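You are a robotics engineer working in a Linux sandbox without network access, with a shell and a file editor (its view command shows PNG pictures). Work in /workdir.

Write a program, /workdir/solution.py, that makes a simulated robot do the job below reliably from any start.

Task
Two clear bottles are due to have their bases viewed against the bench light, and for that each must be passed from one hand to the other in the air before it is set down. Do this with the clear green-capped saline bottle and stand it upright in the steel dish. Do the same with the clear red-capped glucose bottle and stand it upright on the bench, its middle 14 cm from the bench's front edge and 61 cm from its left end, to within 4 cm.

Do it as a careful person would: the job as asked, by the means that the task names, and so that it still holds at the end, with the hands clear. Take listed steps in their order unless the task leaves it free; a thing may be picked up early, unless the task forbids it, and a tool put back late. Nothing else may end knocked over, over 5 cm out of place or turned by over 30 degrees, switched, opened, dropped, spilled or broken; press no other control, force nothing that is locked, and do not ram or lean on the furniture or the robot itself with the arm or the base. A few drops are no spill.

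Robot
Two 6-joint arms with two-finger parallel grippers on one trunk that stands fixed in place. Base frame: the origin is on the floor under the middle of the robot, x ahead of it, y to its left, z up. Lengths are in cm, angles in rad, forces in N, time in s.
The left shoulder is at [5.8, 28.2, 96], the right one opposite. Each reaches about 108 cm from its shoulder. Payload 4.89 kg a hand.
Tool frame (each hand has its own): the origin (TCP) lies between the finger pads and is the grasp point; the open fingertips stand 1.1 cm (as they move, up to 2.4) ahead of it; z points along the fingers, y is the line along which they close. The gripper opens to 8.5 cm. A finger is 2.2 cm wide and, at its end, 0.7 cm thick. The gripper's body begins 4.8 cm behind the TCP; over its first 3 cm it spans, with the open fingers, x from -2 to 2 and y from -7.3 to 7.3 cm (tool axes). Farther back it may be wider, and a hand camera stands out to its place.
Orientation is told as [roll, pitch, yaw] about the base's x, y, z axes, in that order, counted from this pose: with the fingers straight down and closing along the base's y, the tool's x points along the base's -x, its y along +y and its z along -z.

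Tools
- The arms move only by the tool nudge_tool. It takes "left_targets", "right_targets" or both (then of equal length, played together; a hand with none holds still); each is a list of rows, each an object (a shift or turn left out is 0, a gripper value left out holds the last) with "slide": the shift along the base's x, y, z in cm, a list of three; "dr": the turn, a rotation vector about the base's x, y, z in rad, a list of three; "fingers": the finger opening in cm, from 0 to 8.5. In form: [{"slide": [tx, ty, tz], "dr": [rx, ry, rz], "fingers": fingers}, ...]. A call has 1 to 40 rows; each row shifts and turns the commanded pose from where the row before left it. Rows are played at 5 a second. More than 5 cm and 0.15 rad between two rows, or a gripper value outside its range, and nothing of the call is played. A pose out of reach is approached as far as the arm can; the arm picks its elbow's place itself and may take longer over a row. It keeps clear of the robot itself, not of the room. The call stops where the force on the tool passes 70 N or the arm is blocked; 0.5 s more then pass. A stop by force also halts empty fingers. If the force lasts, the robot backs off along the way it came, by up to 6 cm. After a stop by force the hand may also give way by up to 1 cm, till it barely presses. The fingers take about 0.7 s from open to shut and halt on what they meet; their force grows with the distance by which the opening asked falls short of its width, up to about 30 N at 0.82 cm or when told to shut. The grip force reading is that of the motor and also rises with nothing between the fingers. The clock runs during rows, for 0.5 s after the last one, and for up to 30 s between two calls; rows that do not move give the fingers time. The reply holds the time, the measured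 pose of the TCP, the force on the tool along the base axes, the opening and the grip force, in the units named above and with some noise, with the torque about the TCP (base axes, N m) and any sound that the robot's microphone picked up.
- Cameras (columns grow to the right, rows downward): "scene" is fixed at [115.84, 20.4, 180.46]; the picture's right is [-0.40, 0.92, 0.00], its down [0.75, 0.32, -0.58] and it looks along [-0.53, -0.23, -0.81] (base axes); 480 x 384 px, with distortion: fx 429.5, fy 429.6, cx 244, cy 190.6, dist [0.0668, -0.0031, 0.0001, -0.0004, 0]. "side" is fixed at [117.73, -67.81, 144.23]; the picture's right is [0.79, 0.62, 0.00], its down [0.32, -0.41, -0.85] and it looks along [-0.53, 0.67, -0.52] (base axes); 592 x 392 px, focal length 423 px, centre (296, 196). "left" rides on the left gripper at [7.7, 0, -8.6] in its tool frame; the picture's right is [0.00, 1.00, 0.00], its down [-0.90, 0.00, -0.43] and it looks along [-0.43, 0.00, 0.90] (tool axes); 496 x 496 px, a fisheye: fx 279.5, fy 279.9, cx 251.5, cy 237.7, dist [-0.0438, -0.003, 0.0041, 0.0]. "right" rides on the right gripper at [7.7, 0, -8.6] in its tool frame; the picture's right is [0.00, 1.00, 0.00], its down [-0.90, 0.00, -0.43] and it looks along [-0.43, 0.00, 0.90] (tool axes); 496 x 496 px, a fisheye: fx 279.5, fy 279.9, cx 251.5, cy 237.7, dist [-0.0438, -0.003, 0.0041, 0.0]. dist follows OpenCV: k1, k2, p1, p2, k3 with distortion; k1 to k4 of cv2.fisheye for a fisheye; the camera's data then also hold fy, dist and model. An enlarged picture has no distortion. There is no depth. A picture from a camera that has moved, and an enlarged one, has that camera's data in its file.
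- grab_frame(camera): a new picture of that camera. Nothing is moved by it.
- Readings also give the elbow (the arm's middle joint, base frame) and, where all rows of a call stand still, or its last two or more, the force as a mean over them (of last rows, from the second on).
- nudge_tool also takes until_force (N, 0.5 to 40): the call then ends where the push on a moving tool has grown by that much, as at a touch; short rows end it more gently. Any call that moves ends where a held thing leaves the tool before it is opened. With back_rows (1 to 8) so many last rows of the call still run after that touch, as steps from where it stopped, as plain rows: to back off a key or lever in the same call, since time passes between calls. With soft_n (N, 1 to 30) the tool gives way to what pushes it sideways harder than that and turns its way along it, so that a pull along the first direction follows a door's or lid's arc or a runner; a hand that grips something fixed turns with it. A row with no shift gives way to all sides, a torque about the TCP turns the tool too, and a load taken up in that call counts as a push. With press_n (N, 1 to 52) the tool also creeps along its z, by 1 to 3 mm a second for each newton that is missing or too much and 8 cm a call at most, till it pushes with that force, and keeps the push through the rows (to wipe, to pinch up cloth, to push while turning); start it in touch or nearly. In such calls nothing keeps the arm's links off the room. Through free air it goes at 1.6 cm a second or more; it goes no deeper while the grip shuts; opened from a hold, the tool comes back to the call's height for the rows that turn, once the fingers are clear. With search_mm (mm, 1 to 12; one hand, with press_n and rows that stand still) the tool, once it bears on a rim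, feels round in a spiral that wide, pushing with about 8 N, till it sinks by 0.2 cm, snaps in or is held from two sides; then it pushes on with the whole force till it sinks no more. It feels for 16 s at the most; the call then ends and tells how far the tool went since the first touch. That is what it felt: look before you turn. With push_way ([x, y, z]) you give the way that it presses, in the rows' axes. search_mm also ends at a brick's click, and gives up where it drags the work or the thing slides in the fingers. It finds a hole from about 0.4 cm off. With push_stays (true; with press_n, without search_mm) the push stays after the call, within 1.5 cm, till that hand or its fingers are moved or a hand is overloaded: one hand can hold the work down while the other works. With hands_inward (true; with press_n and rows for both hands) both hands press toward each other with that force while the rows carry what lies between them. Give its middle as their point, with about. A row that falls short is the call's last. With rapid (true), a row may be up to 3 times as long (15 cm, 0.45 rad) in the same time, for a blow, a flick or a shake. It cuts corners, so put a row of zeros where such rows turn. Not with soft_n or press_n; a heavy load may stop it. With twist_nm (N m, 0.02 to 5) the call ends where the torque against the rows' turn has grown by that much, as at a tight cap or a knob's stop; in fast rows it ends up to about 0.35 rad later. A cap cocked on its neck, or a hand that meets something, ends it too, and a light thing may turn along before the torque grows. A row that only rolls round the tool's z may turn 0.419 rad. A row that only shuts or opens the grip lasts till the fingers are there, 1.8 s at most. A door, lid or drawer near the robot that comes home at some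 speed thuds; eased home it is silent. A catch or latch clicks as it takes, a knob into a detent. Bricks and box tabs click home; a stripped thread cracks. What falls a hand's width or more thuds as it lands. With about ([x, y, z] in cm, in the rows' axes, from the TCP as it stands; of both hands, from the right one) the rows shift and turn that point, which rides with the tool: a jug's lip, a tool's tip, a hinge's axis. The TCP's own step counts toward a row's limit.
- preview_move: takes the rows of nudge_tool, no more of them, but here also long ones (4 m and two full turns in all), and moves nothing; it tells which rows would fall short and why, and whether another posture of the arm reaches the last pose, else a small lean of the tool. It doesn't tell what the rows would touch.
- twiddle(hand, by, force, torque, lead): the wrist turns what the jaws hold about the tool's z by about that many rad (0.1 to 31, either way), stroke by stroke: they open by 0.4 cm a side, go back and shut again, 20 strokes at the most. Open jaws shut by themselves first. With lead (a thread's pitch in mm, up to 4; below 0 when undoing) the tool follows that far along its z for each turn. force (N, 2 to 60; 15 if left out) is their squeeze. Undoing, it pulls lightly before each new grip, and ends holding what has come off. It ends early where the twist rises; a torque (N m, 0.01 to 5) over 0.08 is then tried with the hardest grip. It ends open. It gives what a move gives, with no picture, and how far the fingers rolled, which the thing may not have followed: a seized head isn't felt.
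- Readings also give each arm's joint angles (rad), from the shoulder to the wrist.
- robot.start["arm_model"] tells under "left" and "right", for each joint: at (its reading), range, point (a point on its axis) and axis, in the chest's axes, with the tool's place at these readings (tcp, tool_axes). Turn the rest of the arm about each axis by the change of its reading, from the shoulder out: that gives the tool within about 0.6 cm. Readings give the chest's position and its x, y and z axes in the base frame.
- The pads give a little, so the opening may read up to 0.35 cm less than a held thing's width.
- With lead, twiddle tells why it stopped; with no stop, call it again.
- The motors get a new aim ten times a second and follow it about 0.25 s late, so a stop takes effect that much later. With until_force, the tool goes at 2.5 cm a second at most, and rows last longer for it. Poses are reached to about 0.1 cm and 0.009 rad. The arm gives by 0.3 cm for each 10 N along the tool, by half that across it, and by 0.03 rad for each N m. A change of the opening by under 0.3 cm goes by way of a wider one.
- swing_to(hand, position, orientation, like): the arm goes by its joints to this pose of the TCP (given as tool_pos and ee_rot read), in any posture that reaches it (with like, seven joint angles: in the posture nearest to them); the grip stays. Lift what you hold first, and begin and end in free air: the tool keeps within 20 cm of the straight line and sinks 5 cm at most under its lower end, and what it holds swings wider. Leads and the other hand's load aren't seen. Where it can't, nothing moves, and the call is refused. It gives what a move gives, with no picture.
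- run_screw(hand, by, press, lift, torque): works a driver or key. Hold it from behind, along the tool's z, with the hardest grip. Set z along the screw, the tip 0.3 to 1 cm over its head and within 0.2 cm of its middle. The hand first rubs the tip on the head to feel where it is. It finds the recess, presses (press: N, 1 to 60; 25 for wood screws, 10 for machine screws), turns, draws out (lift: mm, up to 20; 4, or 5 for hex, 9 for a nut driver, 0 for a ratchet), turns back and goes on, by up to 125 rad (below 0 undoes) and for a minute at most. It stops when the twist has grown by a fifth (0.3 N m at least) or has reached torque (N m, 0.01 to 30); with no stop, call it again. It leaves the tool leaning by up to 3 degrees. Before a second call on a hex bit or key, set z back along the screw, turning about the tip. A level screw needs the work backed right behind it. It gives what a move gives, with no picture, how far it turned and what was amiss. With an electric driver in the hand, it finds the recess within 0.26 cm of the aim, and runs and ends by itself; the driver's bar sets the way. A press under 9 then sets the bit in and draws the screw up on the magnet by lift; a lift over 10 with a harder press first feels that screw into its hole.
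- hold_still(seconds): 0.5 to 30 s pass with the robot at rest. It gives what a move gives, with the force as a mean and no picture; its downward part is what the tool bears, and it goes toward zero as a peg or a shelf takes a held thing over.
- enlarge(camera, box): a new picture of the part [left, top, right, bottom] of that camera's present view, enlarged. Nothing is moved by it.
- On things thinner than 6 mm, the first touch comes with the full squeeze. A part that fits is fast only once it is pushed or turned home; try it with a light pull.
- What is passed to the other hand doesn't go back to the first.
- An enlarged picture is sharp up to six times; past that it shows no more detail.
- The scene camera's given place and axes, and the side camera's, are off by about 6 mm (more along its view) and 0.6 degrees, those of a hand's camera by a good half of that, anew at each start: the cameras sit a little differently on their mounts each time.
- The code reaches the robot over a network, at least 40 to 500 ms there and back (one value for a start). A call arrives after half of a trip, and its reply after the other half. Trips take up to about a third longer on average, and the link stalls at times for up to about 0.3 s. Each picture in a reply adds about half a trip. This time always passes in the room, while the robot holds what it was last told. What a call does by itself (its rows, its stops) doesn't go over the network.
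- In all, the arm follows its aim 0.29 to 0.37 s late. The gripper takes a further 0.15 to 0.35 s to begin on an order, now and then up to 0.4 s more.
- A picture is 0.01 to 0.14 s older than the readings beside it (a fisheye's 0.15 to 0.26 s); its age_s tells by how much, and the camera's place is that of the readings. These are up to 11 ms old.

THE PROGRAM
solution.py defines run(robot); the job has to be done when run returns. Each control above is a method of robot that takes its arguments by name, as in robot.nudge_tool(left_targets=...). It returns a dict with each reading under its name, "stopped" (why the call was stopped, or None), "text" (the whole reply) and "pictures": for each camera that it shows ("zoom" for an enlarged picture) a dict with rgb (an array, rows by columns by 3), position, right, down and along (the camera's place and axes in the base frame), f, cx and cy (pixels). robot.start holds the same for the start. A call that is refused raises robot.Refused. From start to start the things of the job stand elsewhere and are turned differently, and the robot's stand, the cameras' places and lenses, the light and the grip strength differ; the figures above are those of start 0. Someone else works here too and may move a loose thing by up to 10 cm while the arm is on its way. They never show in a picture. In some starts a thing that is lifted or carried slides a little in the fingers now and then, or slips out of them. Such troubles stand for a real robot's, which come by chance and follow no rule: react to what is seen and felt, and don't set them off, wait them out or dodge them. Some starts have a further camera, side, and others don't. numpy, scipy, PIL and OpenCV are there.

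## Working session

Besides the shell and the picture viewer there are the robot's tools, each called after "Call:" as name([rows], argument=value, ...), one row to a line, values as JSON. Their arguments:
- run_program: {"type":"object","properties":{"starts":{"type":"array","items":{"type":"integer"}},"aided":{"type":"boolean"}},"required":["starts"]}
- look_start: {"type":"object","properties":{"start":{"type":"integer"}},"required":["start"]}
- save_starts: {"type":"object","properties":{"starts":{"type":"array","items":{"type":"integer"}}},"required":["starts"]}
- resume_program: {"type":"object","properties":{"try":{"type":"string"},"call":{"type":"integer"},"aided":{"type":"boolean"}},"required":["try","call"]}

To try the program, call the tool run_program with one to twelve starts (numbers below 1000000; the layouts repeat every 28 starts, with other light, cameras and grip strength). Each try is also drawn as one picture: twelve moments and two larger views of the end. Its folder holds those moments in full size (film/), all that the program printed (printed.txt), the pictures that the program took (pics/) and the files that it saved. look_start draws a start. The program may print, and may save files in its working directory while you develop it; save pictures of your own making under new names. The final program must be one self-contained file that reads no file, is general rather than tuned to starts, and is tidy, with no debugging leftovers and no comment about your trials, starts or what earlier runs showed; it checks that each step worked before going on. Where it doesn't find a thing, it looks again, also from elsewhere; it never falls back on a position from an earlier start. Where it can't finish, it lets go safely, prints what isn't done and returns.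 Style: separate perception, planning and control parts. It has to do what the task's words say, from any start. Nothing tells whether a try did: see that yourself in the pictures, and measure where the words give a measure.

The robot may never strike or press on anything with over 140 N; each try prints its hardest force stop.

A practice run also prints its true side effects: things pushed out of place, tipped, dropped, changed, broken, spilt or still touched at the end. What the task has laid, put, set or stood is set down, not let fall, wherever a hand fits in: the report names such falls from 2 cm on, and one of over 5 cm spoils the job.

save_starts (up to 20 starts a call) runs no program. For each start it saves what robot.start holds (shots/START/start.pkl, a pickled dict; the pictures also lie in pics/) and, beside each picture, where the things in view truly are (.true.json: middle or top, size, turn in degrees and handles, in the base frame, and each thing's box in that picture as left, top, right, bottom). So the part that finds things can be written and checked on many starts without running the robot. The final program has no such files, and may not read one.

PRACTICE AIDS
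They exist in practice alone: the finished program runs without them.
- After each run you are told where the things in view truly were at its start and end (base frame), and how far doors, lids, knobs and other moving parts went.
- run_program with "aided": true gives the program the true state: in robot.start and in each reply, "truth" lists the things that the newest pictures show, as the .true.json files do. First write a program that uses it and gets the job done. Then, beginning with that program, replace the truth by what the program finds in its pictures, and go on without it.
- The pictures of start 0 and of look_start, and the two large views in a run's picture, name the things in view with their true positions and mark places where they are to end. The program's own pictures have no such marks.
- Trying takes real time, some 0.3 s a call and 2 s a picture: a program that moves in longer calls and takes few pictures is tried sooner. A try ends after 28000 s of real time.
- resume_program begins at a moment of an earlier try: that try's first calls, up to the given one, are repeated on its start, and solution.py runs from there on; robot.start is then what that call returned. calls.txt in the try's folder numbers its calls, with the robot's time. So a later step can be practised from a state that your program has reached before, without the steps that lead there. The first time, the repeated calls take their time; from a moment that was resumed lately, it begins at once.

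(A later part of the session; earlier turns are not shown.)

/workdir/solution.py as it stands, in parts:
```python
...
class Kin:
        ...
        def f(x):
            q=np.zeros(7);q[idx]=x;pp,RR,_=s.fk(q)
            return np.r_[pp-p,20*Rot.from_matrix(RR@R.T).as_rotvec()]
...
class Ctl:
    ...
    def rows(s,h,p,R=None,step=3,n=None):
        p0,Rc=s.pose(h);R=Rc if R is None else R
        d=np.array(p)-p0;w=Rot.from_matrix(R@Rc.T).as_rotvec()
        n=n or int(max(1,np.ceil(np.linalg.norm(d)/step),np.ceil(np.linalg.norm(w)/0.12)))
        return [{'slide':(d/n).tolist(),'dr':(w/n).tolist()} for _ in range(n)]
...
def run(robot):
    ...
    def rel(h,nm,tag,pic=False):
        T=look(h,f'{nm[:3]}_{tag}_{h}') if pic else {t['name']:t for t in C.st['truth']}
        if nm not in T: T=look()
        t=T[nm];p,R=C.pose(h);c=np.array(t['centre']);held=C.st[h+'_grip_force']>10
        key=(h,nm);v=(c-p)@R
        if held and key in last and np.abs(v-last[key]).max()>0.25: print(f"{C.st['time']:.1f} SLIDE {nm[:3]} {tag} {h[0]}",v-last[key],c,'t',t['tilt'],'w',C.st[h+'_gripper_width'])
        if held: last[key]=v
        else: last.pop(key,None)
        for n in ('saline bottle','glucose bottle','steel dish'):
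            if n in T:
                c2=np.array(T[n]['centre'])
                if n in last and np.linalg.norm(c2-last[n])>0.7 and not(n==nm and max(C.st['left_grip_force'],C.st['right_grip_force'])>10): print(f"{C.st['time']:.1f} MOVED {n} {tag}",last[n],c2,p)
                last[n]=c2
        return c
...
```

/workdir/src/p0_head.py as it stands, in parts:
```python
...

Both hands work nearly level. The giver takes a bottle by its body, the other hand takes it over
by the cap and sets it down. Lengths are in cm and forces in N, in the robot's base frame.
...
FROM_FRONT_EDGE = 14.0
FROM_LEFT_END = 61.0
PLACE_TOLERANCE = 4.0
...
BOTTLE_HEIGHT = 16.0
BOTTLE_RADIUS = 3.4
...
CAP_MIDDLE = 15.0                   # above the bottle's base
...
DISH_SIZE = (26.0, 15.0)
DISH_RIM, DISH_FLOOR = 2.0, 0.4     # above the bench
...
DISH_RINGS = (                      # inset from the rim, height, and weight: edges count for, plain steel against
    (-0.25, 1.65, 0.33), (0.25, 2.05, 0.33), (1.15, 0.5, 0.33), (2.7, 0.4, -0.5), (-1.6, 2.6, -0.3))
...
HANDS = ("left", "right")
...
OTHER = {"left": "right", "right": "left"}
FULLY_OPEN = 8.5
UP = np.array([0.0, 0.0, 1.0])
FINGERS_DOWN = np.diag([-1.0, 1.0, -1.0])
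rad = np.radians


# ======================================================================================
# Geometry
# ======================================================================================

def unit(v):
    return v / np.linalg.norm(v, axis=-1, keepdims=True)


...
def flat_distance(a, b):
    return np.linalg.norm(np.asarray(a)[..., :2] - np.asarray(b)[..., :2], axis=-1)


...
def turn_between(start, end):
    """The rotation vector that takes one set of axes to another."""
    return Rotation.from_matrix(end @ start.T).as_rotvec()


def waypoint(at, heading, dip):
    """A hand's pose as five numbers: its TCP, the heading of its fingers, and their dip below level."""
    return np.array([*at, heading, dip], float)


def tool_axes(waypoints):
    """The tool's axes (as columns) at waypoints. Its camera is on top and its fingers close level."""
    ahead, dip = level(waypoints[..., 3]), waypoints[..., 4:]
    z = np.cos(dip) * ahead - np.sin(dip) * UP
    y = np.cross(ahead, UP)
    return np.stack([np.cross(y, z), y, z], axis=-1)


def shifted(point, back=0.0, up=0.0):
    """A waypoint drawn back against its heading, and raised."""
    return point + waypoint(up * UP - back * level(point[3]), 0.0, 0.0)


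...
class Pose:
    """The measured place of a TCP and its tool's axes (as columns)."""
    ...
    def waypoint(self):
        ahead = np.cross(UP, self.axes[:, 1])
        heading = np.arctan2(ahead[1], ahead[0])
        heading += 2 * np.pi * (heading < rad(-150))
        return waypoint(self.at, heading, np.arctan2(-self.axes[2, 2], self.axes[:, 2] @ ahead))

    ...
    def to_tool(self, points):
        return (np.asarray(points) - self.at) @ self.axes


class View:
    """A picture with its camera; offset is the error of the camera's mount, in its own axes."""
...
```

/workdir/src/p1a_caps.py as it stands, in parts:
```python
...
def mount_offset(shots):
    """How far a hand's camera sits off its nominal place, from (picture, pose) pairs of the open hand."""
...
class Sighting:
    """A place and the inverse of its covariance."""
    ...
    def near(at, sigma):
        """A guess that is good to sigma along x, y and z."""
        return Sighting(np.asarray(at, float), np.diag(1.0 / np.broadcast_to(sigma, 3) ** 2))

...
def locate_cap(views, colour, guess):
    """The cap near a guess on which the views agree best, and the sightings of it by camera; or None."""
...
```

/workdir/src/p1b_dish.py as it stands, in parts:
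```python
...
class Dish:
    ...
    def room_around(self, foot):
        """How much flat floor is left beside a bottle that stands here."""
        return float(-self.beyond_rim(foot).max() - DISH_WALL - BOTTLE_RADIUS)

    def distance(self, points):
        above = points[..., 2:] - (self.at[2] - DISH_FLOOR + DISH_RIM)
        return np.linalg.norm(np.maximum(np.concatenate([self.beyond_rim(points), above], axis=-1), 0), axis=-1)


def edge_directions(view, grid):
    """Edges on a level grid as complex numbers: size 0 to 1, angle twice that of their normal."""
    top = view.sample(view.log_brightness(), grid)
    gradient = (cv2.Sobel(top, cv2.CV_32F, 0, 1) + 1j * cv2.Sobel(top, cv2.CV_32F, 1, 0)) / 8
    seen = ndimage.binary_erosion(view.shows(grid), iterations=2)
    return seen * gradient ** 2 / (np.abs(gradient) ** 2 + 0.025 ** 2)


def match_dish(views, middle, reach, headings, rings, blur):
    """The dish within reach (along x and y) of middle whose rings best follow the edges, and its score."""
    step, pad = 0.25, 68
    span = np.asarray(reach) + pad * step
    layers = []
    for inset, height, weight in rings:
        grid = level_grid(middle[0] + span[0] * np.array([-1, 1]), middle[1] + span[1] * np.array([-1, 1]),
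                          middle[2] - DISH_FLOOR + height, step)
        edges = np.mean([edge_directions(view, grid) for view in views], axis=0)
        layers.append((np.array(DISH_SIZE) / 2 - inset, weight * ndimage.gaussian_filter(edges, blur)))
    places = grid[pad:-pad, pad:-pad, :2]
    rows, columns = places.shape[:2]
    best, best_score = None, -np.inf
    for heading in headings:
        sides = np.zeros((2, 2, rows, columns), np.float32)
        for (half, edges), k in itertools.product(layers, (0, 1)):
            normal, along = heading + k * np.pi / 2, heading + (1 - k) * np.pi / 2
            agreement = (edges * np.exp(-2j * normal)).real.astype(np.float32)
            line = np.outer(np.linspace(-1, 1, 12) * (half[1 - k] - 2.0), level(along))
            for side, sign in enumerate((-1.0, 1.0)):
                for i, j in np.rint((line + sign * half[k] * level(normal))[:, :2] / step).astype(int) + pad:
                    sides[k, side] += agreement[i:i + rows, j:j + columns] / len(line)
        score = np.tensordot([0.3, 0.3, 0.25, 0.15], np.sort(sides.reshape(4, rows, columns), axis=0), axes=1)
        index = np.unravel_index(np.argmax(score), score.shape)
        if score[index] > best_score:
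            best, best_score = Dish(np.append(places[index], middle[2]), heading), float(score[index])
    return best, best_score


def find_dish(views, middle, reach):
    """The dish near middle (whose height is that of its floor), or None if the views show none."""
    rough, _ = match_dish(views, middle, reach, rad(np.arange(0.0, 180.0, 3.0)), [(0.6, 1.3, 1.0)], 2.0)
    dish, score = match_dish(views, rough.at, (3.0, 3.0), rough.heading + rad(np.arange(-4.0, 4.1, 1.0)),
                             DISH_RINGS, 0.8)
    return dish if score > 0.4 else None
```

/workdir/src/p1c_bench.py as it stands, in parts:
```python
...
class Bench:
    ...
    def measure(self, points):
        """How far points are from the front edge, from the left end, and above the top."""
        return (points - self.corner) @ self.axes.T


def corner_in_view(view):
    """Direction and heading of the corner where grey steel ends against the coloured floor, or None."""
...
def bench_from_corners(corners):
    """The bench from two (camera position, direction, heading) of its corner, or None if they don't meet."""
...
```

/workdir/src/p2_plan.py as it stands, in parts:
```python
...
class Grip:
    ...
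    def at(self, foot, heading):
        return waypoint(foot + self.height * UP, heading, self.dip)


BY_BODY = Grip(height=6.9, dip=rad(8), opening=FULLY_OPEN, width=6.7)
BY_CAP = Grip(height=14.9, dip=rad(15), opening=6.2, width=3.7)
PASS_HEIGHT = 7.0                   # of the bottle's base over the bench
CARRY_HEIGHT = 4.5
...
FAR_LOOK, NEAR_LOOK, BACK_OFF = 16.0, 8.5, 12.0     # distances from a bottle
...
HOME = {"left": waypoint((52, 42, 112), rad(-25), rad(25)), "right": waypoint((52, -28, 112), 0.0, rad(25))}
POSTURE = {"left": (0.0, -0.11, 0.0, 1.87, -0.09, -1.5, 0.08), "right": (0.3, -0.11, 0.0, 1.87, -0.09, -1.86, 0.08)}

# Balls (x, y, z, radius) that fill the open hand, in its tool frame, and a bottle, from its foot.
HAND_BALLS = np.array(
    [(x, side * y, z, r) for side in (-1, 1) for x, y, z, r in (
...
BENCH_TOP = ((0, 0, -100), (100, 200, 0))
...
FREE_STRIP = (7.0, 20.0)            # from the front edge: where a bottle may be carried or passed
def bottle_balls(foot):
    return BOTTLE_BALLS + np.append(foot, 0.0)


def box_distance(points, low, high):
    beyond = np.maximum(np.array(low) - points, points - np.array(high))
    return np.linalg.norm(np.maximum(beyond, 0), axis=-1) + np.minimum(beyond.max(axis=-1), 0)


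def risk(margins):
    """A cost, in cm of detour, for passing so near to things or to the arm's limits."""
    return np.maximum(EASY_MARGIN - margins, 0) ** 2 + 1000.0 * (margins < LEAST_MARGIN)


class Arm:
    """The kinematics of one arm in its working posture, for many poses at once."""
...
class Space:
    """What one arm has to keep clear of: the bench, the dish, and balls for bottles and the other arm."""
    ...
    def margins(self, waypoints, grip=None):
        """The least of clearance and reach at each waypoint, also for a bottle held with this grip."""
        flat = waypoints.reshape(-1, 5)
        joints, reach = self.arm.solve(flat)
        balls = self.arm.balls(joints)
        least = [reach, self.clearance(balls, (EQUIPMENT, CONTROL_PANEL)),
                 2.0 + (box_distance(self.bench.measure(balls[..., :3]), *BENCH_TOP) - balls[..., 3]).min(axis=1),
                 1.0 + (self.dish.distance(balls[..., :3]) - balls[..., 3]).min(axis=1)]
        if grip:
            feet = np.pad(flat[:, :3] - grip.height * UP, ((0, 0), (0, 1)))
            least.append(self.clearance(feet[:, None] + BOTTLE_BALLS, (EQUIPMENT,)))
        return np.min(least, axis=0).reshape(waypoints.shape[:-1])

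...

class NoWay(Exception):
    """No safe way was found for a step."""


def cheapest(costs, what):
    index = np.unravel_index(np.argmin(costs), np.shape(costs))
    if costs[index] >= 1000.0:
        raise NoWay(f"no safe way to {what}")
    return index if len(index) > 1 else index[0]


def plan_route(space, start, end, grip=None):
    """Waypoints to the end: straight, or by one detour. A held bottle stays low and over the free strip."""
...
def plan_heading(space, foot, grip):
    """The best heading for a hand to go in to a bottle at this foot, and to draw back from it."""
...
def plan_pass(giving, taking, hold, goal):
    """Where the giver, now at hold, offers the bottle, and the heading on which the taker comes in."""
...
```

```bash
cd /workdir; python3 - <<'E'
s=open('src/p0_head.py').read()
s=s.replace('''rad = np.radians

''','''rad = np.radians


class Trouble(Exception):
    """A step didn't work out, or no safe way was found for it."""

''',1)
open('src/p0_head.py','w').write(s)
s=open('src/p2_plan.py').read()
s=s.replace('''class NoWay(Exception):
    """No safe way was found for a step."""


''','').replace('raise NoWay(f"no safe way to {what}")','raise Trouble(f"there is no safe way to {what}")')
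s=s.replace('''                 2.0 + (box_distance(self.bench.measure(balls[..., :3]), *BENCH_TOP) - balls[..., 3]).min(axis=1),
                 1.0 + (self.dish.distance(balls[..., :3]) - balls[..., 3]).min(axis=1)]
''','''                 2.0 + (box_distance(self.bench.measure(balls[..., :3]), *BENCH_TOP) - balls[..., 3]).min(axis=1)]
        if self.dish:
            least.append(1.0 + (self.dish.distance(balls[..., :3]) - balls[..., 3]).min(axis=1))
''')
s=s.replace('''
# Balls (x, y, z, radius)''','''
# Poses from which a hand's camera looks down on the bench's left end, and further ones over the bench.
CORNER_LOOKOUTS = [waypoint((x, y, 120), rad(90), rad(90)) for x, y in ((68, 83), (53, 87), (52, 99), (72, 70), (56, 68))]
LOOKOUTS = [(hand, waypoint(at, rad(heading), rad(35))) for hand, at, heading in (
    ("right", (56, -12, 122), 20), ("left", (56, 18, 122), -20), ("right", (56, -28, 117), -25), ("left", (58, 46, 122), 10))]
BEFORE_SWING = {"left": waypoint((54, 46, 120), rad(180), rad(90)), "right": waypoint((46, -14, 118), rad(180), rad(90))}

# Balls (x, y, z, radius)''')
s+='''

def plan_rest(space, hold, grip):
    """The nearest foot on the bare bench, or well inside the dish, at which a held bottle can be stood."""
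    here = space.bench.measure(hold[:3])
    below = space.bench.point(here[0], here[1])
    if here[0] > BOTTLE_RADIUS and (space.dish.distance(below) > BOTTLE_RADIUS or space.dish.room_around(below) > 0):
        return below
    feet = np.array([space.bench.point(front, here[1] + aside) for front, aside in itertools.product(
        np.linspace(*FREE_STRIP, 5), np.arange(-30.0, 30.1, 3.0))])
    costs = (risk(space.margins(np.array([grip.at(foot + UP, hold[3]) for foot in feet]), grip))
             + risk(space.dish.distance(feet) - BOTTLE_RADIUS - 1.0) + 0.3 * flat_distance(feet, below))
    return feet[cheapest(costs, "put the bottle aside")]
'''
open('src/p2_plan.py','w').write(s)

s=open('src/p1b_dish.py').read()
s=s.replace('''def match_dish(views, middle''','''def match_dish(view, middle''').replace('''        edges = np.mean([edge_directions(view, grid) for view in views], axis=0)
        layers.append((np.array(DISH_SIZE) / 2 - inset, weight * ndimage.gaussian_filter(edges, blur)))
''','''        edges = ndimage.gaussian_filter(edge_directions(view, grid), blur)
        layers.append((np.array(DISH_SIZE) / 2 - inset, weight * edges))
''')
s=s[:s.index('def find_dish')]+'''def locate_dish(views, middle, reach):
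    """The dish near middle (at the height of its floor) in the view that shows it best, or None."""
    best, best_score = None, 0.4
    for view in views.values():
        rough, _ = match_dish(view, middle, reach, rad(np.arange(0.0, 180.0, 3.0)), [(0.6, 1.3, 1.0)], 2.0)
        dish, score = match_dish(view, rough.at, (3.0, 3.0), rough.heading + rad(np.arange(-4.0, 4.1)), DISH_RINGS, 0.8)
        if score > best_score:
            best, best_score = dish, score
    return best
'''
open('src/p1b_dish.py','w').write(s)
E
cat > src/p3_control.py <<'E'


# ======================================================================================
# Control
# ======================================================================================

BRISK, CARRYING, GENTLE = (4.5, 0.13), (2.0, 0.08), (1.5, 0.08)     # most cm and rad in a row
MOST_ROWS = 40


class Hands:
    """Moves the two hands, checks that they arrive, and keeps the latest readings."""

    def __init__(self, robot):
        self.robot, self.readings = robot, robot.start
        self.shut = dict.fromkeys(HANDS, False)

    def pose(self, hand):
        axes = Rotation.from_euler("xyz", self.readings[f"{hand}_ee_rot"]).as_matrix() @ FINGERS_DOWN
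        return Pose(np.array(self.readings[f"{hand}_tool_pos"], float), axes)

    def where(self, hand):
        return self.pose(hand).waypoint()

    def joints(self, hand):
        return np.array(self.readings[f"{hand}_joint angles"], float)

    def opening(self, hand):
        return self.readings[f"{hand}_gripper_width"]

    def holds(self, hand):
        return self.shut[hand] and self.opening(hand) > 1.5

    def is_at(self, hand, point):
        error = self.where(hand) - point
        return np.linalg.norm(error[:3]) < 1.0 and np.linalg.norm(error[3:]) < 0.08

    def _call(self, control, **arguments):
        """Runs a control and tells why it was stopped, if it was."""
        try:
            self.readings = control(**arguments)
        except self.robot.Refused as refusal:
            raise Trouble(f"a move was refused ({refusal})") from refusal
        return self.readings["stopped"]

    def _play(self, hand, rows, **options):
        for first in range(0, len(rows), MOST_ROWS):
            part = {f"{hand}_targets": rows[first:first + MOST_ROWS]}
            stopped = self._call(self.robot.nudge_tool, **part, **options)
            if stopped:
                return stopped
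        return None

    def _rows(self, hand, end, pace, eased):
        """Rows for a straight way to a waypoint."""
        start = self.where(hand)
        steps = max(np.linalg.norm(end[:3] - start[:3]) / pace[0], np.linalg.norm(end[3:] - start[3:]) / pace[1])
        shares = np.linspace(0.0, 1.0, int(steps * (1.5 if eased else 1.0)) + 3)
        points = start + np.outer(shares ** 2 * (3 - 2 * shares) if eased else shares, end - start)
        axes = tool_axes(points)
        axes[0] = self.pose(hand).axes
        return [{"slide": (points[k + 1, :3] - points[k, :3]).tolist(), "dr": turn_between(axes[k], axes[k + 1]).tolist()}
                for k in range(len(points) - 1)]

    def _check_arrival(self, hand, end, stopped):
        if stopped or not self.is_at(hand, end):
            raise Trouble(f"the {hand} hand did not get there ({stopped or 'it fell short'})")

    def move(self, hand, route, pace=BRISK):
        for end in route:
            self._check_arrival(hand, end, self._play(hand, self._rows(hand, end, pace, eased=True)))

    def feel(self, hand, end, step, force=5.0):
        """Goes slowly toward a waypoint; tells whether the hand touched something on the way."""
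        stopped = self._play(hand, self._rows(hand, end, (step, 0.05), eased=False), until_force=force)
        if stopped and "force" in stopped:
            return True
        self._check_arrival(hand, end, stopped)
        return False

    def swing(self, hand, end, posture):
        """Goes by the joints to a waypoint, into the given posture of the arm."""
        orientation = Rotation.from_matrix(tool_axes(end) @ FINGERS_DOWN).as_euler("xyz")
        self._check_arrival(hand, end, self._call(self.robot.swing_to, hand=hand, position=end[:3].tolist(),
                                                  orientation=orientation.tolist(), like=list(posture)))

    def open(self, hand, opening=FULLY_OPEN):
        self.shut[hand] = False
        for _ in range(3):
            self._play(hand, [{"fingers": opening}] * 3)
            if abs(self.opening(hand) - opening) < 0.3:
                return
        raise Trouble(f"the {hand} hand did not open")

    def close(self, hand):
        self.shut[hand] = True
        self._play(hand, [{"fingers": 0.0}] * 3)


class Cameras:
    """Takes pictures, corrected for how each camera sits on its mount."""

    def __init__(self, robot, hands):
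        self.robot, self.hands = robot, hands
        self.names = list(robot.start["pictures"])
        self.fixed = [name for name in self.names if name not in HANDS]
        self.offsets = {name: np.zeros(3) for name in self.names}
        self.open_shots = {hand: [(robot.start["pictures"][hand], hands.pose(hand))] for hand in HANDS}
        for hand in HANDS:
            self.offsets[hand] = mount_offset(self.open_shots[hand])

    def _picture(self, name):
        return self.robot.grab_frame(camera=name)["pictures"][name]

    def look(self, names=None):
        return {name: View(self._picture(name), self.offsets[name]) for name in names or self.names}

    def refine_mount(self, hand):
        """Adds a picture of the open hand against another background."""
        self.open_shots[hand].append((self._picture(hand), self.hands.pose(hand)))
        self.offsets[hand] = mount_offset(self.open_shots[hand])

    def align_fixed(self, views, caps):
        """Shifts the fixed cameras so that they see these caps where the hands' cameras do."""
        for name in self.fixed:
            shifts = []
            for cap, sightings in caps:
                if name in sightings and set(sightings) & set(HANDS):
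                    ray = unit(sightings[name].at - views[name].position)
                    miss = cap - sightings[name].at
                    shifts.append(miss - (miss @ ray) * ray)
            if shifts:
                self.offsets[name] = self.offsets[name] + views[name].axes @ np.mean(shifts, axis=0)
E
cat > src/p4_job.py <<'E'


# ======================================================================================
# The job
# ======================================================================================

ATTEMPTS = 8                        # for each bottle
MOST_SLIDE = {BY_BODY: 2.3, BY_CAP: 1.6}


@dataclass
class Bottle:
    """A bottle and how far its part of the job has come. The taker is the hand on the side of its place."""
    name: str
    colour: str
    taker: str
    into_dish: bool
    foot: np.ndarray = None
    passed: bool = False
    placed: bool = False

    @property
    def giver(self):
        return OTHER[self.taker]


class Job:
    def __init__(self, robot):
        self.hands = Hands(robot)
        self.cameras = Cameras(robot, self.hands)
        self.arms = {hand: Arm(robot.start, hand) for hand in HANDS}
        self.bottles = [Bottle("saline bottle", "green", taker="right", into_dish=True),
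                        Bottle("glucose bottle", "red", taker="left", into_dish=False)]
        self.bench = self.dish = None

    # ---- Finding things ----------------------------------------------------------------

    def survey(self):
        """Measures the bench, brings both arms into their working posture, and finds the things."""
        self.hands.move("right", [BEFORE_SWING["right"]])
        self.hands.swing("right", HOME["right"], POSTURE["right"])
        self.bench = self.measure_bench()
        self.hands.move("left", [BEFORE_SWING["left"]])
        self.hands.swing("left", HOME["left"], POSTURE["left"])
        if self.bench is None:
            raise Trouble("the bench's front left corner was not found")
        for hand in HANDS:
            self.cameras.refine_mount(hand)

        def both_caps(views):
            caps = [locate_cap(views, bottle.colour, self.standing_cap(2.0)) for bottle in self.bottles]
            return (views, caps) if all(caps) else None

        views, caps = self.search(both_caps, "a bottle")
        self.cameras.align_fixed(views, caps)
        for bottle, (cap, _) in zip(self.bottles, caps):
            bottle.foot = cap - CAP_MIDDLE * UP
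        self.bench.corner[2] = np.mean([bottle.foot[2] for bottle in self.bottles])
        self.find_dish()

    def measure_bench(self):
        """Sights the bench's corner from one place after another until two sightings meet."""
        corners = []
        for lookout in CORNER_LOOKOUTS:
            self.hands.move("left", [lookout])
            view = self.cameras.look(["left"])["left"]
            seen = corner_in_view(view)
            if seen:
                corner = (view.position, *seen)
                for earlier in corners:
                    bench = bench_from_corners([earlier, corner])
                    if bench:
                        return bench
                corners.append(corner)
        return None

    def search(self, find, what):
        """What find makes of all cameras' views; while that is nothing, the hands look from elsewhere."""
        found = find(self.cameras.look())
        for hand, lookout in LOOKOUTS:
            if found is None:
                self.travel(hand, lookout)
                found = find(self.cameras.look())
                self.travel(hand, HOME[hand])
        if found is None:
            raise Trouble(f"{what} was not found")
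        return found

    def standing_cap(self, height_error=0.4):
        """A guess at the cap of a bottle that stands somewhere on the front of the bench."""
        return Sighting.near(self.bench.point(14.0, 90.0, CAP_MIDDLE), (8.0, 25.0, height_error))

    def find_bottle(self, bottle):
        cap, _ = self.search(lambda views: locate_cap(views, bottle.colour, self.standing_cap()),
                             f"the {bottle.name}, standing upright,")
        bottle.foot = cap - CAP_MIDDLE * UP

    def find_dish(self):
        middle = self.bench.point(16.0, 122.0, DISH_FLOOR)
        self.dish = self.search(lambda views: locate_dish(views, middle, (18.0, 34.0)), "the steel dish")

    def dish_has_moved(self, cameras):
        """Looks at the dish once more, and takes note if it is elsewhere now."""
        dish = locate_dish(self.cameras.look(cameras), self.dish.at, (13.0, 13.0))
        if dish is None or flat_distance(dish.at, self.dish.at) < 1.5:
            return False
        self.dish = dish
        return True

    def cap_near(self, bottle, foot, error, cameras):
        """The cap of a bottle whose foot is thought to be here; all cameras look if these don't see it."""
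        guess = Sighting.near(foot + CAP_MIDDLE * UP, error)
        found = (locate_cap(self.cameras.look(cameras), bottle.colour, guess)
                 or locate_cap(self.cameras.look(), bottle.colour, guess))
        if found is None:
            raise Trouble(f"the {bottle.name} is not where it was")
        return found[0]

    def check_hold(self, bottle, hand, grip, cameras=None):
        """Makes sure by the opening and by sight that a hand holds the bottle well, and notes its foot."""
        if abs(self.hands.opening(hand) - grip.width) > 0.3:
            raise Trouble(f"the {bottle.name} slipped in or out of the {hand} hand")
        expected = self.hands.pose(hand).at - grip.height * UP
        bottle.foot = self.cap_near(bottle, expected, (1.0, 1.0, 1.2), cameras or [hand]) - CAP_MIDDLE * UP
        if np.linalg.norm(bottle.foot - expected) > MOST_SLIDE[grip]:
            raise Trouble(f"the {bottle.name} slid too far in the {hand} hand")

    def goal(self, bottle):
        if bottle.into_dish:
            return np.append(self.dish.at[:2], self.bench.height + DISH_FLOOR)
        return self.bench.point(FROM_FRONT_EDGE, FROM_LEFT_END)

    def is_in_place(self, bottle):
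        self.find_bottle(bottle)
        if bottle.into_dish:
            self.find_dish()
            return self.dish.room_around(bottle.foot) > -0.5
        return flat_distance(bottle.foot, self.goal(bottle)) < PLACE_TOLERANCE / 2

    # ---- Moving ------------------------------------------------------------------------

    def space(self, hand, but=None, other_arm=True):
        """What a hand has to keep clear of, but for one bottle."""
        balls = [bottle_balls(b.foot) for b in self.bottles if b is not but and b.foot is not None]
        if other_arm:
            balls.append(self.arms[OTHER[hand]].balls(self.hands.joints(OTHER[hand])[None])[0])
        return Space(self.arms[hand], self.bench, self.dish, np.vstack([np.empty((0, 4)), *balls]))

    def travel(self, hand, end):
        self.hands.move(hand, plan_route(self.space(hand), self.hands.where(hand), end))

    def carry(self, bottle, hand, grip, route):
        """Moves a held bottle. A bottle held by its body can sink into the fingers unnoticed: it goes in short legs."""
        for end in route:
            start = self.hands.where(hand)
            legs = 1 + int(flat_distance(start, end) / 5.0) * (grip is BY_BODY)
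            for point in np.linspace(start, end, legs + 1)[1:]:
                self.hands.move(hand, [point], CARRYING)
                self.check_hold(bottle, hand, grip)

    def draw_back(self, hand):
        """Takes an open hand away from the bottle between its fingers."""
        here = self.hands.where(hand)
        self.hands.move(hand, [shifted(here, BACK_OFF, BACK_OFF * np.tan(here[4]))], CARRYING)

    def go_home(self, hand):
        """Rises over the bottles' tops and goes back to the waiting pose."""
        if not self.hands.is_at(hand, HOME[hand]):
            here = self.hands.where(hand)
            rise = self.bench.height + BOTTLE_HEIGHT + 5.0 - here[2]
            if rise > 1.0:
                self.hands.move(hand, [shifted(here, up=rise)])
            self.travel(hand, HOME[hand])
        if self.hands.opening(hand) < FULLY_OPEN - 0.3:
            self.hands.open(hand)

    # ---- The steps ---------------------------------------------------------------------

    def pick(self, bottle, hand, grip, lift):
        """Goes in to a standing bottle, looking at each stop, and lifts it."""
        heading = plan_heading(self.space(hand, but=bottle), bottle.foot, grip)
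        planned_for = bottle.foot
        self.travel(hand, shifted(grip.at(bottle.foot, heading), FAR_LOOK, 4.0))
        for back, up, error, most in ((NEAR_LOOK, 2.0, 4.0, 3.0), (0.0, 0.0, 2.0, 2.0)):
            bottle.foot = self.cap_near(bottle, bottle.foot, (error, error, 0.6), [hand]) - CAP_MIDDLE * UP
            if flat_distance(bottle.foot, planned_for) > most:
                raise Trouble(f"the {bottle.name} has been moved")
            planned_for = bottle.foot
            self.hands.move(hand, [shifted(grip.at(bottle.foot, heading), back, up)], GENTLE if up == 0.0 else CARRYING)
        self.grasp(bottle, hand, grip)
        if self.dish.distance(bottle.foot) > 0.0:
            self.bench.corner[2] = bottle.foot[2]
        self.carry(bottle, hand, grip, [shifted(self.hands.where(hand), up=lift)])

    def grasp(self, bottle, hand, grip):
        """Shuts a hand that is seen to have the bottle between its fingers."""
        bottle.foot = self.cap_near(bottle, bottle.foot, (1.0, 1.0, 1.0), [hand]) - CAP_MIDDLE * UP
        hold = grip.at(bottle.foot, self.hands.where(hand)[3])
        miss = np.linalg.norm(hold[:3] - self.hands.pose(hand).at)
        if miss > 1.6:
            raise Trouble(f"the {bottle.name} is not between the fingers of the {hand} hand")
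        if miss > 0.45:
            self.hands.move(hand, [hold], GENTLE)
        self.hands.close(hand)
        self.check_hold(bottle, hand, grip)

    def hand_over(self, bottle):
        """The giver holds the bottle out in the air; the taker gets it by the cap; the giver lets go."""
        giver, taker = bottle.giver, bottle.taker
        offer, heading = plan_pass(self.space(giver, bottle, other_arm=False), self.space(taker, bottle, other_arm=False),
                                   self.hands.where(giver), self.goal(bottle))
        self.carry(bottle, giver, BY_BODY, [shifted(offer, up=self.hands.pose(giver).at[2] - bottle.foot[2] - BY_BODY.height)])
        self.hands.open(taker, BY_CAP.opening)
        self.travel(taker, shifted(BY_CAP.at(bottle.foot, heading), NEAR_LOOK + 1.0))
        self.check_hold(bottle, giver, BY_BODY, HANDS)
        if self.hands.feel(taker, BY_CAP.at(bottle.foot, heading), step=0.5, force=6.0):
            raise Trouble(f"the {taker} hand touched something on its way to the cap")
        self.check_hold(bottle, giver, BY_BODY)
        self.grasp(bottle, taker, BY_CAP)
        self.hands.open(giver)
        self.check_hold(bottle, taker, BY_CAP)
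        bottle.passed = True
        self.draw_back(giver)
        self.go_home(giver)
        self.check_hold(bottle, taker, BY_CAP)

    def set_down(self, bottle):
        """Carries the bottle over its place and lowers it until it is felt to stand."""
        hand, watchers = bottle.taker, self.cameras.fixed + [bottle.giver]
        if bottle.into_dish:
            self.dish_has_moved(watchers)
        for _ in range(3):
            goal, space = self.goal(bottle), self.space(hand, but=bottle)
            in_hand = self.hands.pose(hand).to_tool(bottle.foot + BY_CAP.height * UP)
            over = BY_CAP.at(goal + CARRY_HEIGHT * UP, plan_heading(space, goal, BY_CAP))
            over[:3] -= tool_axes(over) @ in_hand
            self.carry(bottle, hand, BY_CAP, plan_route(space, self.hands.where(hand), over, BY_CAP))
            if not (bottle.into_dish and self.dish_has_moved(watchers)):
                break
        hanging = self.hands.pose(hand).at[2] - bottle.foot[2]
        touched = self.hands.feel(hand, shifted(self.hands.where(hand), up=goal[2] - bottle.foot[2] - 1.2), step=0.3)
        if not touched or self.hands.pose(hand).at[2] - hanging > goal[2] + 0.7:
            self.check_hold(bottle, hand, BY_CAP)
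            if not touched or bottle.foot[2] > goal[2] + 0.7:
                raise Trouble(f"the {bottle.name} did not come to stand at the height of its place")
        self.check_hold(bottle, hand, BY_CAP)
        self.hands.open(hand, BY_CAP.opening)
        self.draw_back(hand)
        self.go_home(hand)

    def put_aside(self, bottle, hand):
        """Stands whatever a hand still holds on the nearest flat spot."""
        here = self.hands.where(hand)
        grip = BY_BODY if self.hands.opening(hand) > BY_BODY.width - 0.3 else BY_CAP
        foot = plan_rest(self.space(hand, but=bottle), here, grip)
        if flat_distance(foot, here) > 0.5:
            over = grip.at(foot + CARRY_HEIGHT * UP, here[3])
            self.hands.move(hand, [shifted(here, up=over[2] - here[2]), waypoint(over[:3], *here[3:])], CARRYING)
        here = self.hands.where(hand)
        self.hands.feel(hand, shifted(here, up=foot[2] + grip.height - 2.0 - here[2]), step=0.3)

    def clear_hands(self, bottle):
        """After a trouble: leaves the bottle standing, and both hands open at their waiting poses."""
        order = [bottle.taker, bottle.giver]
        if self.hands.holds(bottle.taker) and not self.hands.holds(bottle.giver):
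            order.reverse()
        for hand in order:
            if self.hands.holds(hand) and not self.hands.holds(OTHER[hand]):
                try:
                    self.put_aside(bottle, hand)
                except Trouble as trouble:
                    print(f"While putting the {bottle.name} down: {trouble}.")
            if self.hands.holds(hand):
                self.hands.open(hand, FULLY_OPEN if hand == bottle.giver else BY_CAP.opening)
            elif self.hands.shut[hand]:
                self.hands.move(hand, [shifted(self.hands.where(hand), up=6.0)], CARRYING)
            if self.bench.measure(self.hands.pose(hand).at)[0] > -4.0:
                self.draw_back(hand)
            bottle.foot = None
            self.go_home(hand)

    def deliver(self, bottle):
        """Passes and places one bottle. Once passed, it stays with the taker, also when it has to be picked up again."""
        for _ in range(ATTEMPTS):
            self.find_bottle(bottle)
            try:
                if bottle.passed:
                    self.pick(bottle, bottle.taker, BY_CAP, CARRY_HEIGHT)
                else:
                    self.pick(bottle, bottle.giver, BY_BODY, PASS_HEIGHT)
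                    self.hand_over(bottle)
                self.set_down(bottle)
            except Trouble as trouble:
                print(f"Starting over with the {bottle.name}: {trouble}.")
                self.clear_hands(bottle)
                self.find_dish()
                continue
            bottle.placed = self.is_in_place(bottle)
            if bottle.placed:
                return
        raise Trouble(f"the {bottle.name} did not get to its place in {ATTEMPTS} attempts")

    def do(self):
        self.survey()
        for _ in range(3):
            for bottle in self.bottles:
                if not bottle.placed:
                    self.deliver(bottle)
            for bottle in self.bottles:
                bottle.placed = self.is_in_place(bottle)
            if all(bottle.placed for bottle in self.bottles):
                return

    def report(self):
        for bottle in self.bottles:
            place = "in the steel dish" if bottle.into_dish else "at its place on the bench"
            if bottle.placed:
                print(f"Done: the {bottle.name} was passed from hand to hand and stands {place}.")
            else:
                print(f"Not done: the {bottle.name} {'was' if bottle.passed else 'was not'} passed, "
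                      f"and does not stand {place}.")


def run(robot):
    job = Job(robot)
    try:
        job.do()
    except Trouble as trouble:
        print(f"Stopped: {trouble}.")
    job.report()
E
cat > dev/harness.py <<'E'


# ---- development harness (not part of the final program) ----
import pickle, time, traceback
_run = run
class _Spy:
    def __init__(s, robot): s.r, s.start, s.Refused, s.log = robot, robot.start, robot.Refused, []
    def __getattr__(s, name):
        def call(**k):
            where = [f.name for f in traceback.extract_stack()[:-1] if f.name not in ('_call', '_play', 'run', '<module>', 'do', '_picture', '<dictcomp>', 'look')][-4:]
            try: o = getattr(s.r, name)(**k)
            except Exception as e:
                s.log.append((name, k, where, {'error': str(e)})); raise
            s.log.append((name, k, where, {a: (b if a != 'pictures' else {c: {x: y for x, y in p.items() if x != 'rgb'} for c, p in b.items()}) for a, b in o.items()}))
            return o
        return call
def run(robot):
    spy = _Spy(robot); notes = []
    init = Job.__init__
    def keep(self, r): init(self, r); spy.job = self
    Job.__init__ = keep
    try: _run(spy)
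    finally:
        j = spy.job
        pickle.dump(dict(log=spy.log, start={k: v for k, v in robot.start.items() if k != 'pictures'}, offsets=j.cameras.offsets,
                         bench=j.bench and (j.bench.corner, j.bench.heading), dish=j.dish and (j.dish.at, j.dish.heading),
                         feet=[b.foot for b in j.bottles]), open('log.pkl', 'wb'))
E
cat > build.sh <<'E'
#!/bin/sh
cd /workdir; cat src/p*.py > solution.py
[ "$1" = dev ] && cat dev/harness.py >> solution.py
python3 -c "import solution" && wc -l solution.py
E
chmod +x build.sh; ./build.sh dev
```

```text
1177 solution.py
```

Call:
run_program(starts=[0,9], aided=true)

```text
start 0: the program ran to its end; ended at 165 s after 136 calls; force stops 0; side effects: none; picture: runs/008_start0/film.png
truly, at the start (base frame, cm): saline bottle middle [75.5, -4.8, 98.0], turned 142.0 degrees; steel dish middle [79.3, -25.6, 91.0], turned -175.0 degrees; glucose bottle middle [77.6, 15.8, 98.0], turned 180.0 degrees; steel bench top [108.5, 4.5, 90.0], turned -90.0 degrees
truly, at the end (base frame, cm): saline bottle middle [79.2, -25.7, 98.4], turned 81.0 degrees; steel dish middle [79.3, -25.6, 91.0], turned -175.0 degrees; glucose bottle middle [79.1, 34.0, 98.0], turned -117.0 degrees; steel bench top [108.5, 4.5, 90.0], turned -90.0 degrees
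truly, parts that move: right bench drawer slides from 0 (shut) to 400 (open) mm: 0 at the start, 0 to 0 on the way, 0 at the end; left bench drawer slides from 0 (shut) to 400 (open) mm: 0 at the start, 0 to 0 on the way, 0 at the end; stop button slides from 0 (shut) to 5 (open) mm: -0 at the start, -0 to -0 on the way, -0 at the end
Done: the saline bottle was passed from hand to hand and stands in the steel dish.
Done: the glucose bottle was passed from hand to hand and stands at its place on the bench.

start 9: the program ran to its end; ended at 178 s after 137 calls; force stops 0; side effects: none; picture: runs/008_start9/film.png
truly, at the start (base frame, cm): saline bottle middle [84.0, -1.0, 98.0], turned -27.0 degrees; steel dish middle [81.2, -22.5, 91.0], turned 173.0 degrees; glucose bottle middle [84.7, 19.6, 98.0], turned -83.0 degrees; steel bench top [113.5, 9.5, 90.0], turned -90.0 degrees
truly, at the end (base frame, cm): saline bottle middle [81.6, -22.1, 98.4], turned -86.0 degrees; steel dish middle [81.2, -22.5, 91.0], turned 173.0 degrees; glucose bottle middle [83.9, 39.2, 98.0], turned -14.0 degrees; steel bench top [113.5, 9.5, 90.0], turned -90.0 degrees
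truly, parts that move: right bench drawer slides from 0 (shut) to 400 (open) mm: 0 at the start, 0 to 0 on the way, 0 at the end; left bench drawer slides from 0 (shut) to 400 (open) mm: 0 at the start, 0 to 0 on the way, 0 at the end; stop button slides from 0 (shut) to 5 (open) mm: -0 at the start, -0 to -0 on the way, -0 at the end
Done: the saline bottle was passed from hand to hand and stands in the steel dish.
Done: the glucose bottle was passed from hand to hand and stands at its place on the bench.
```

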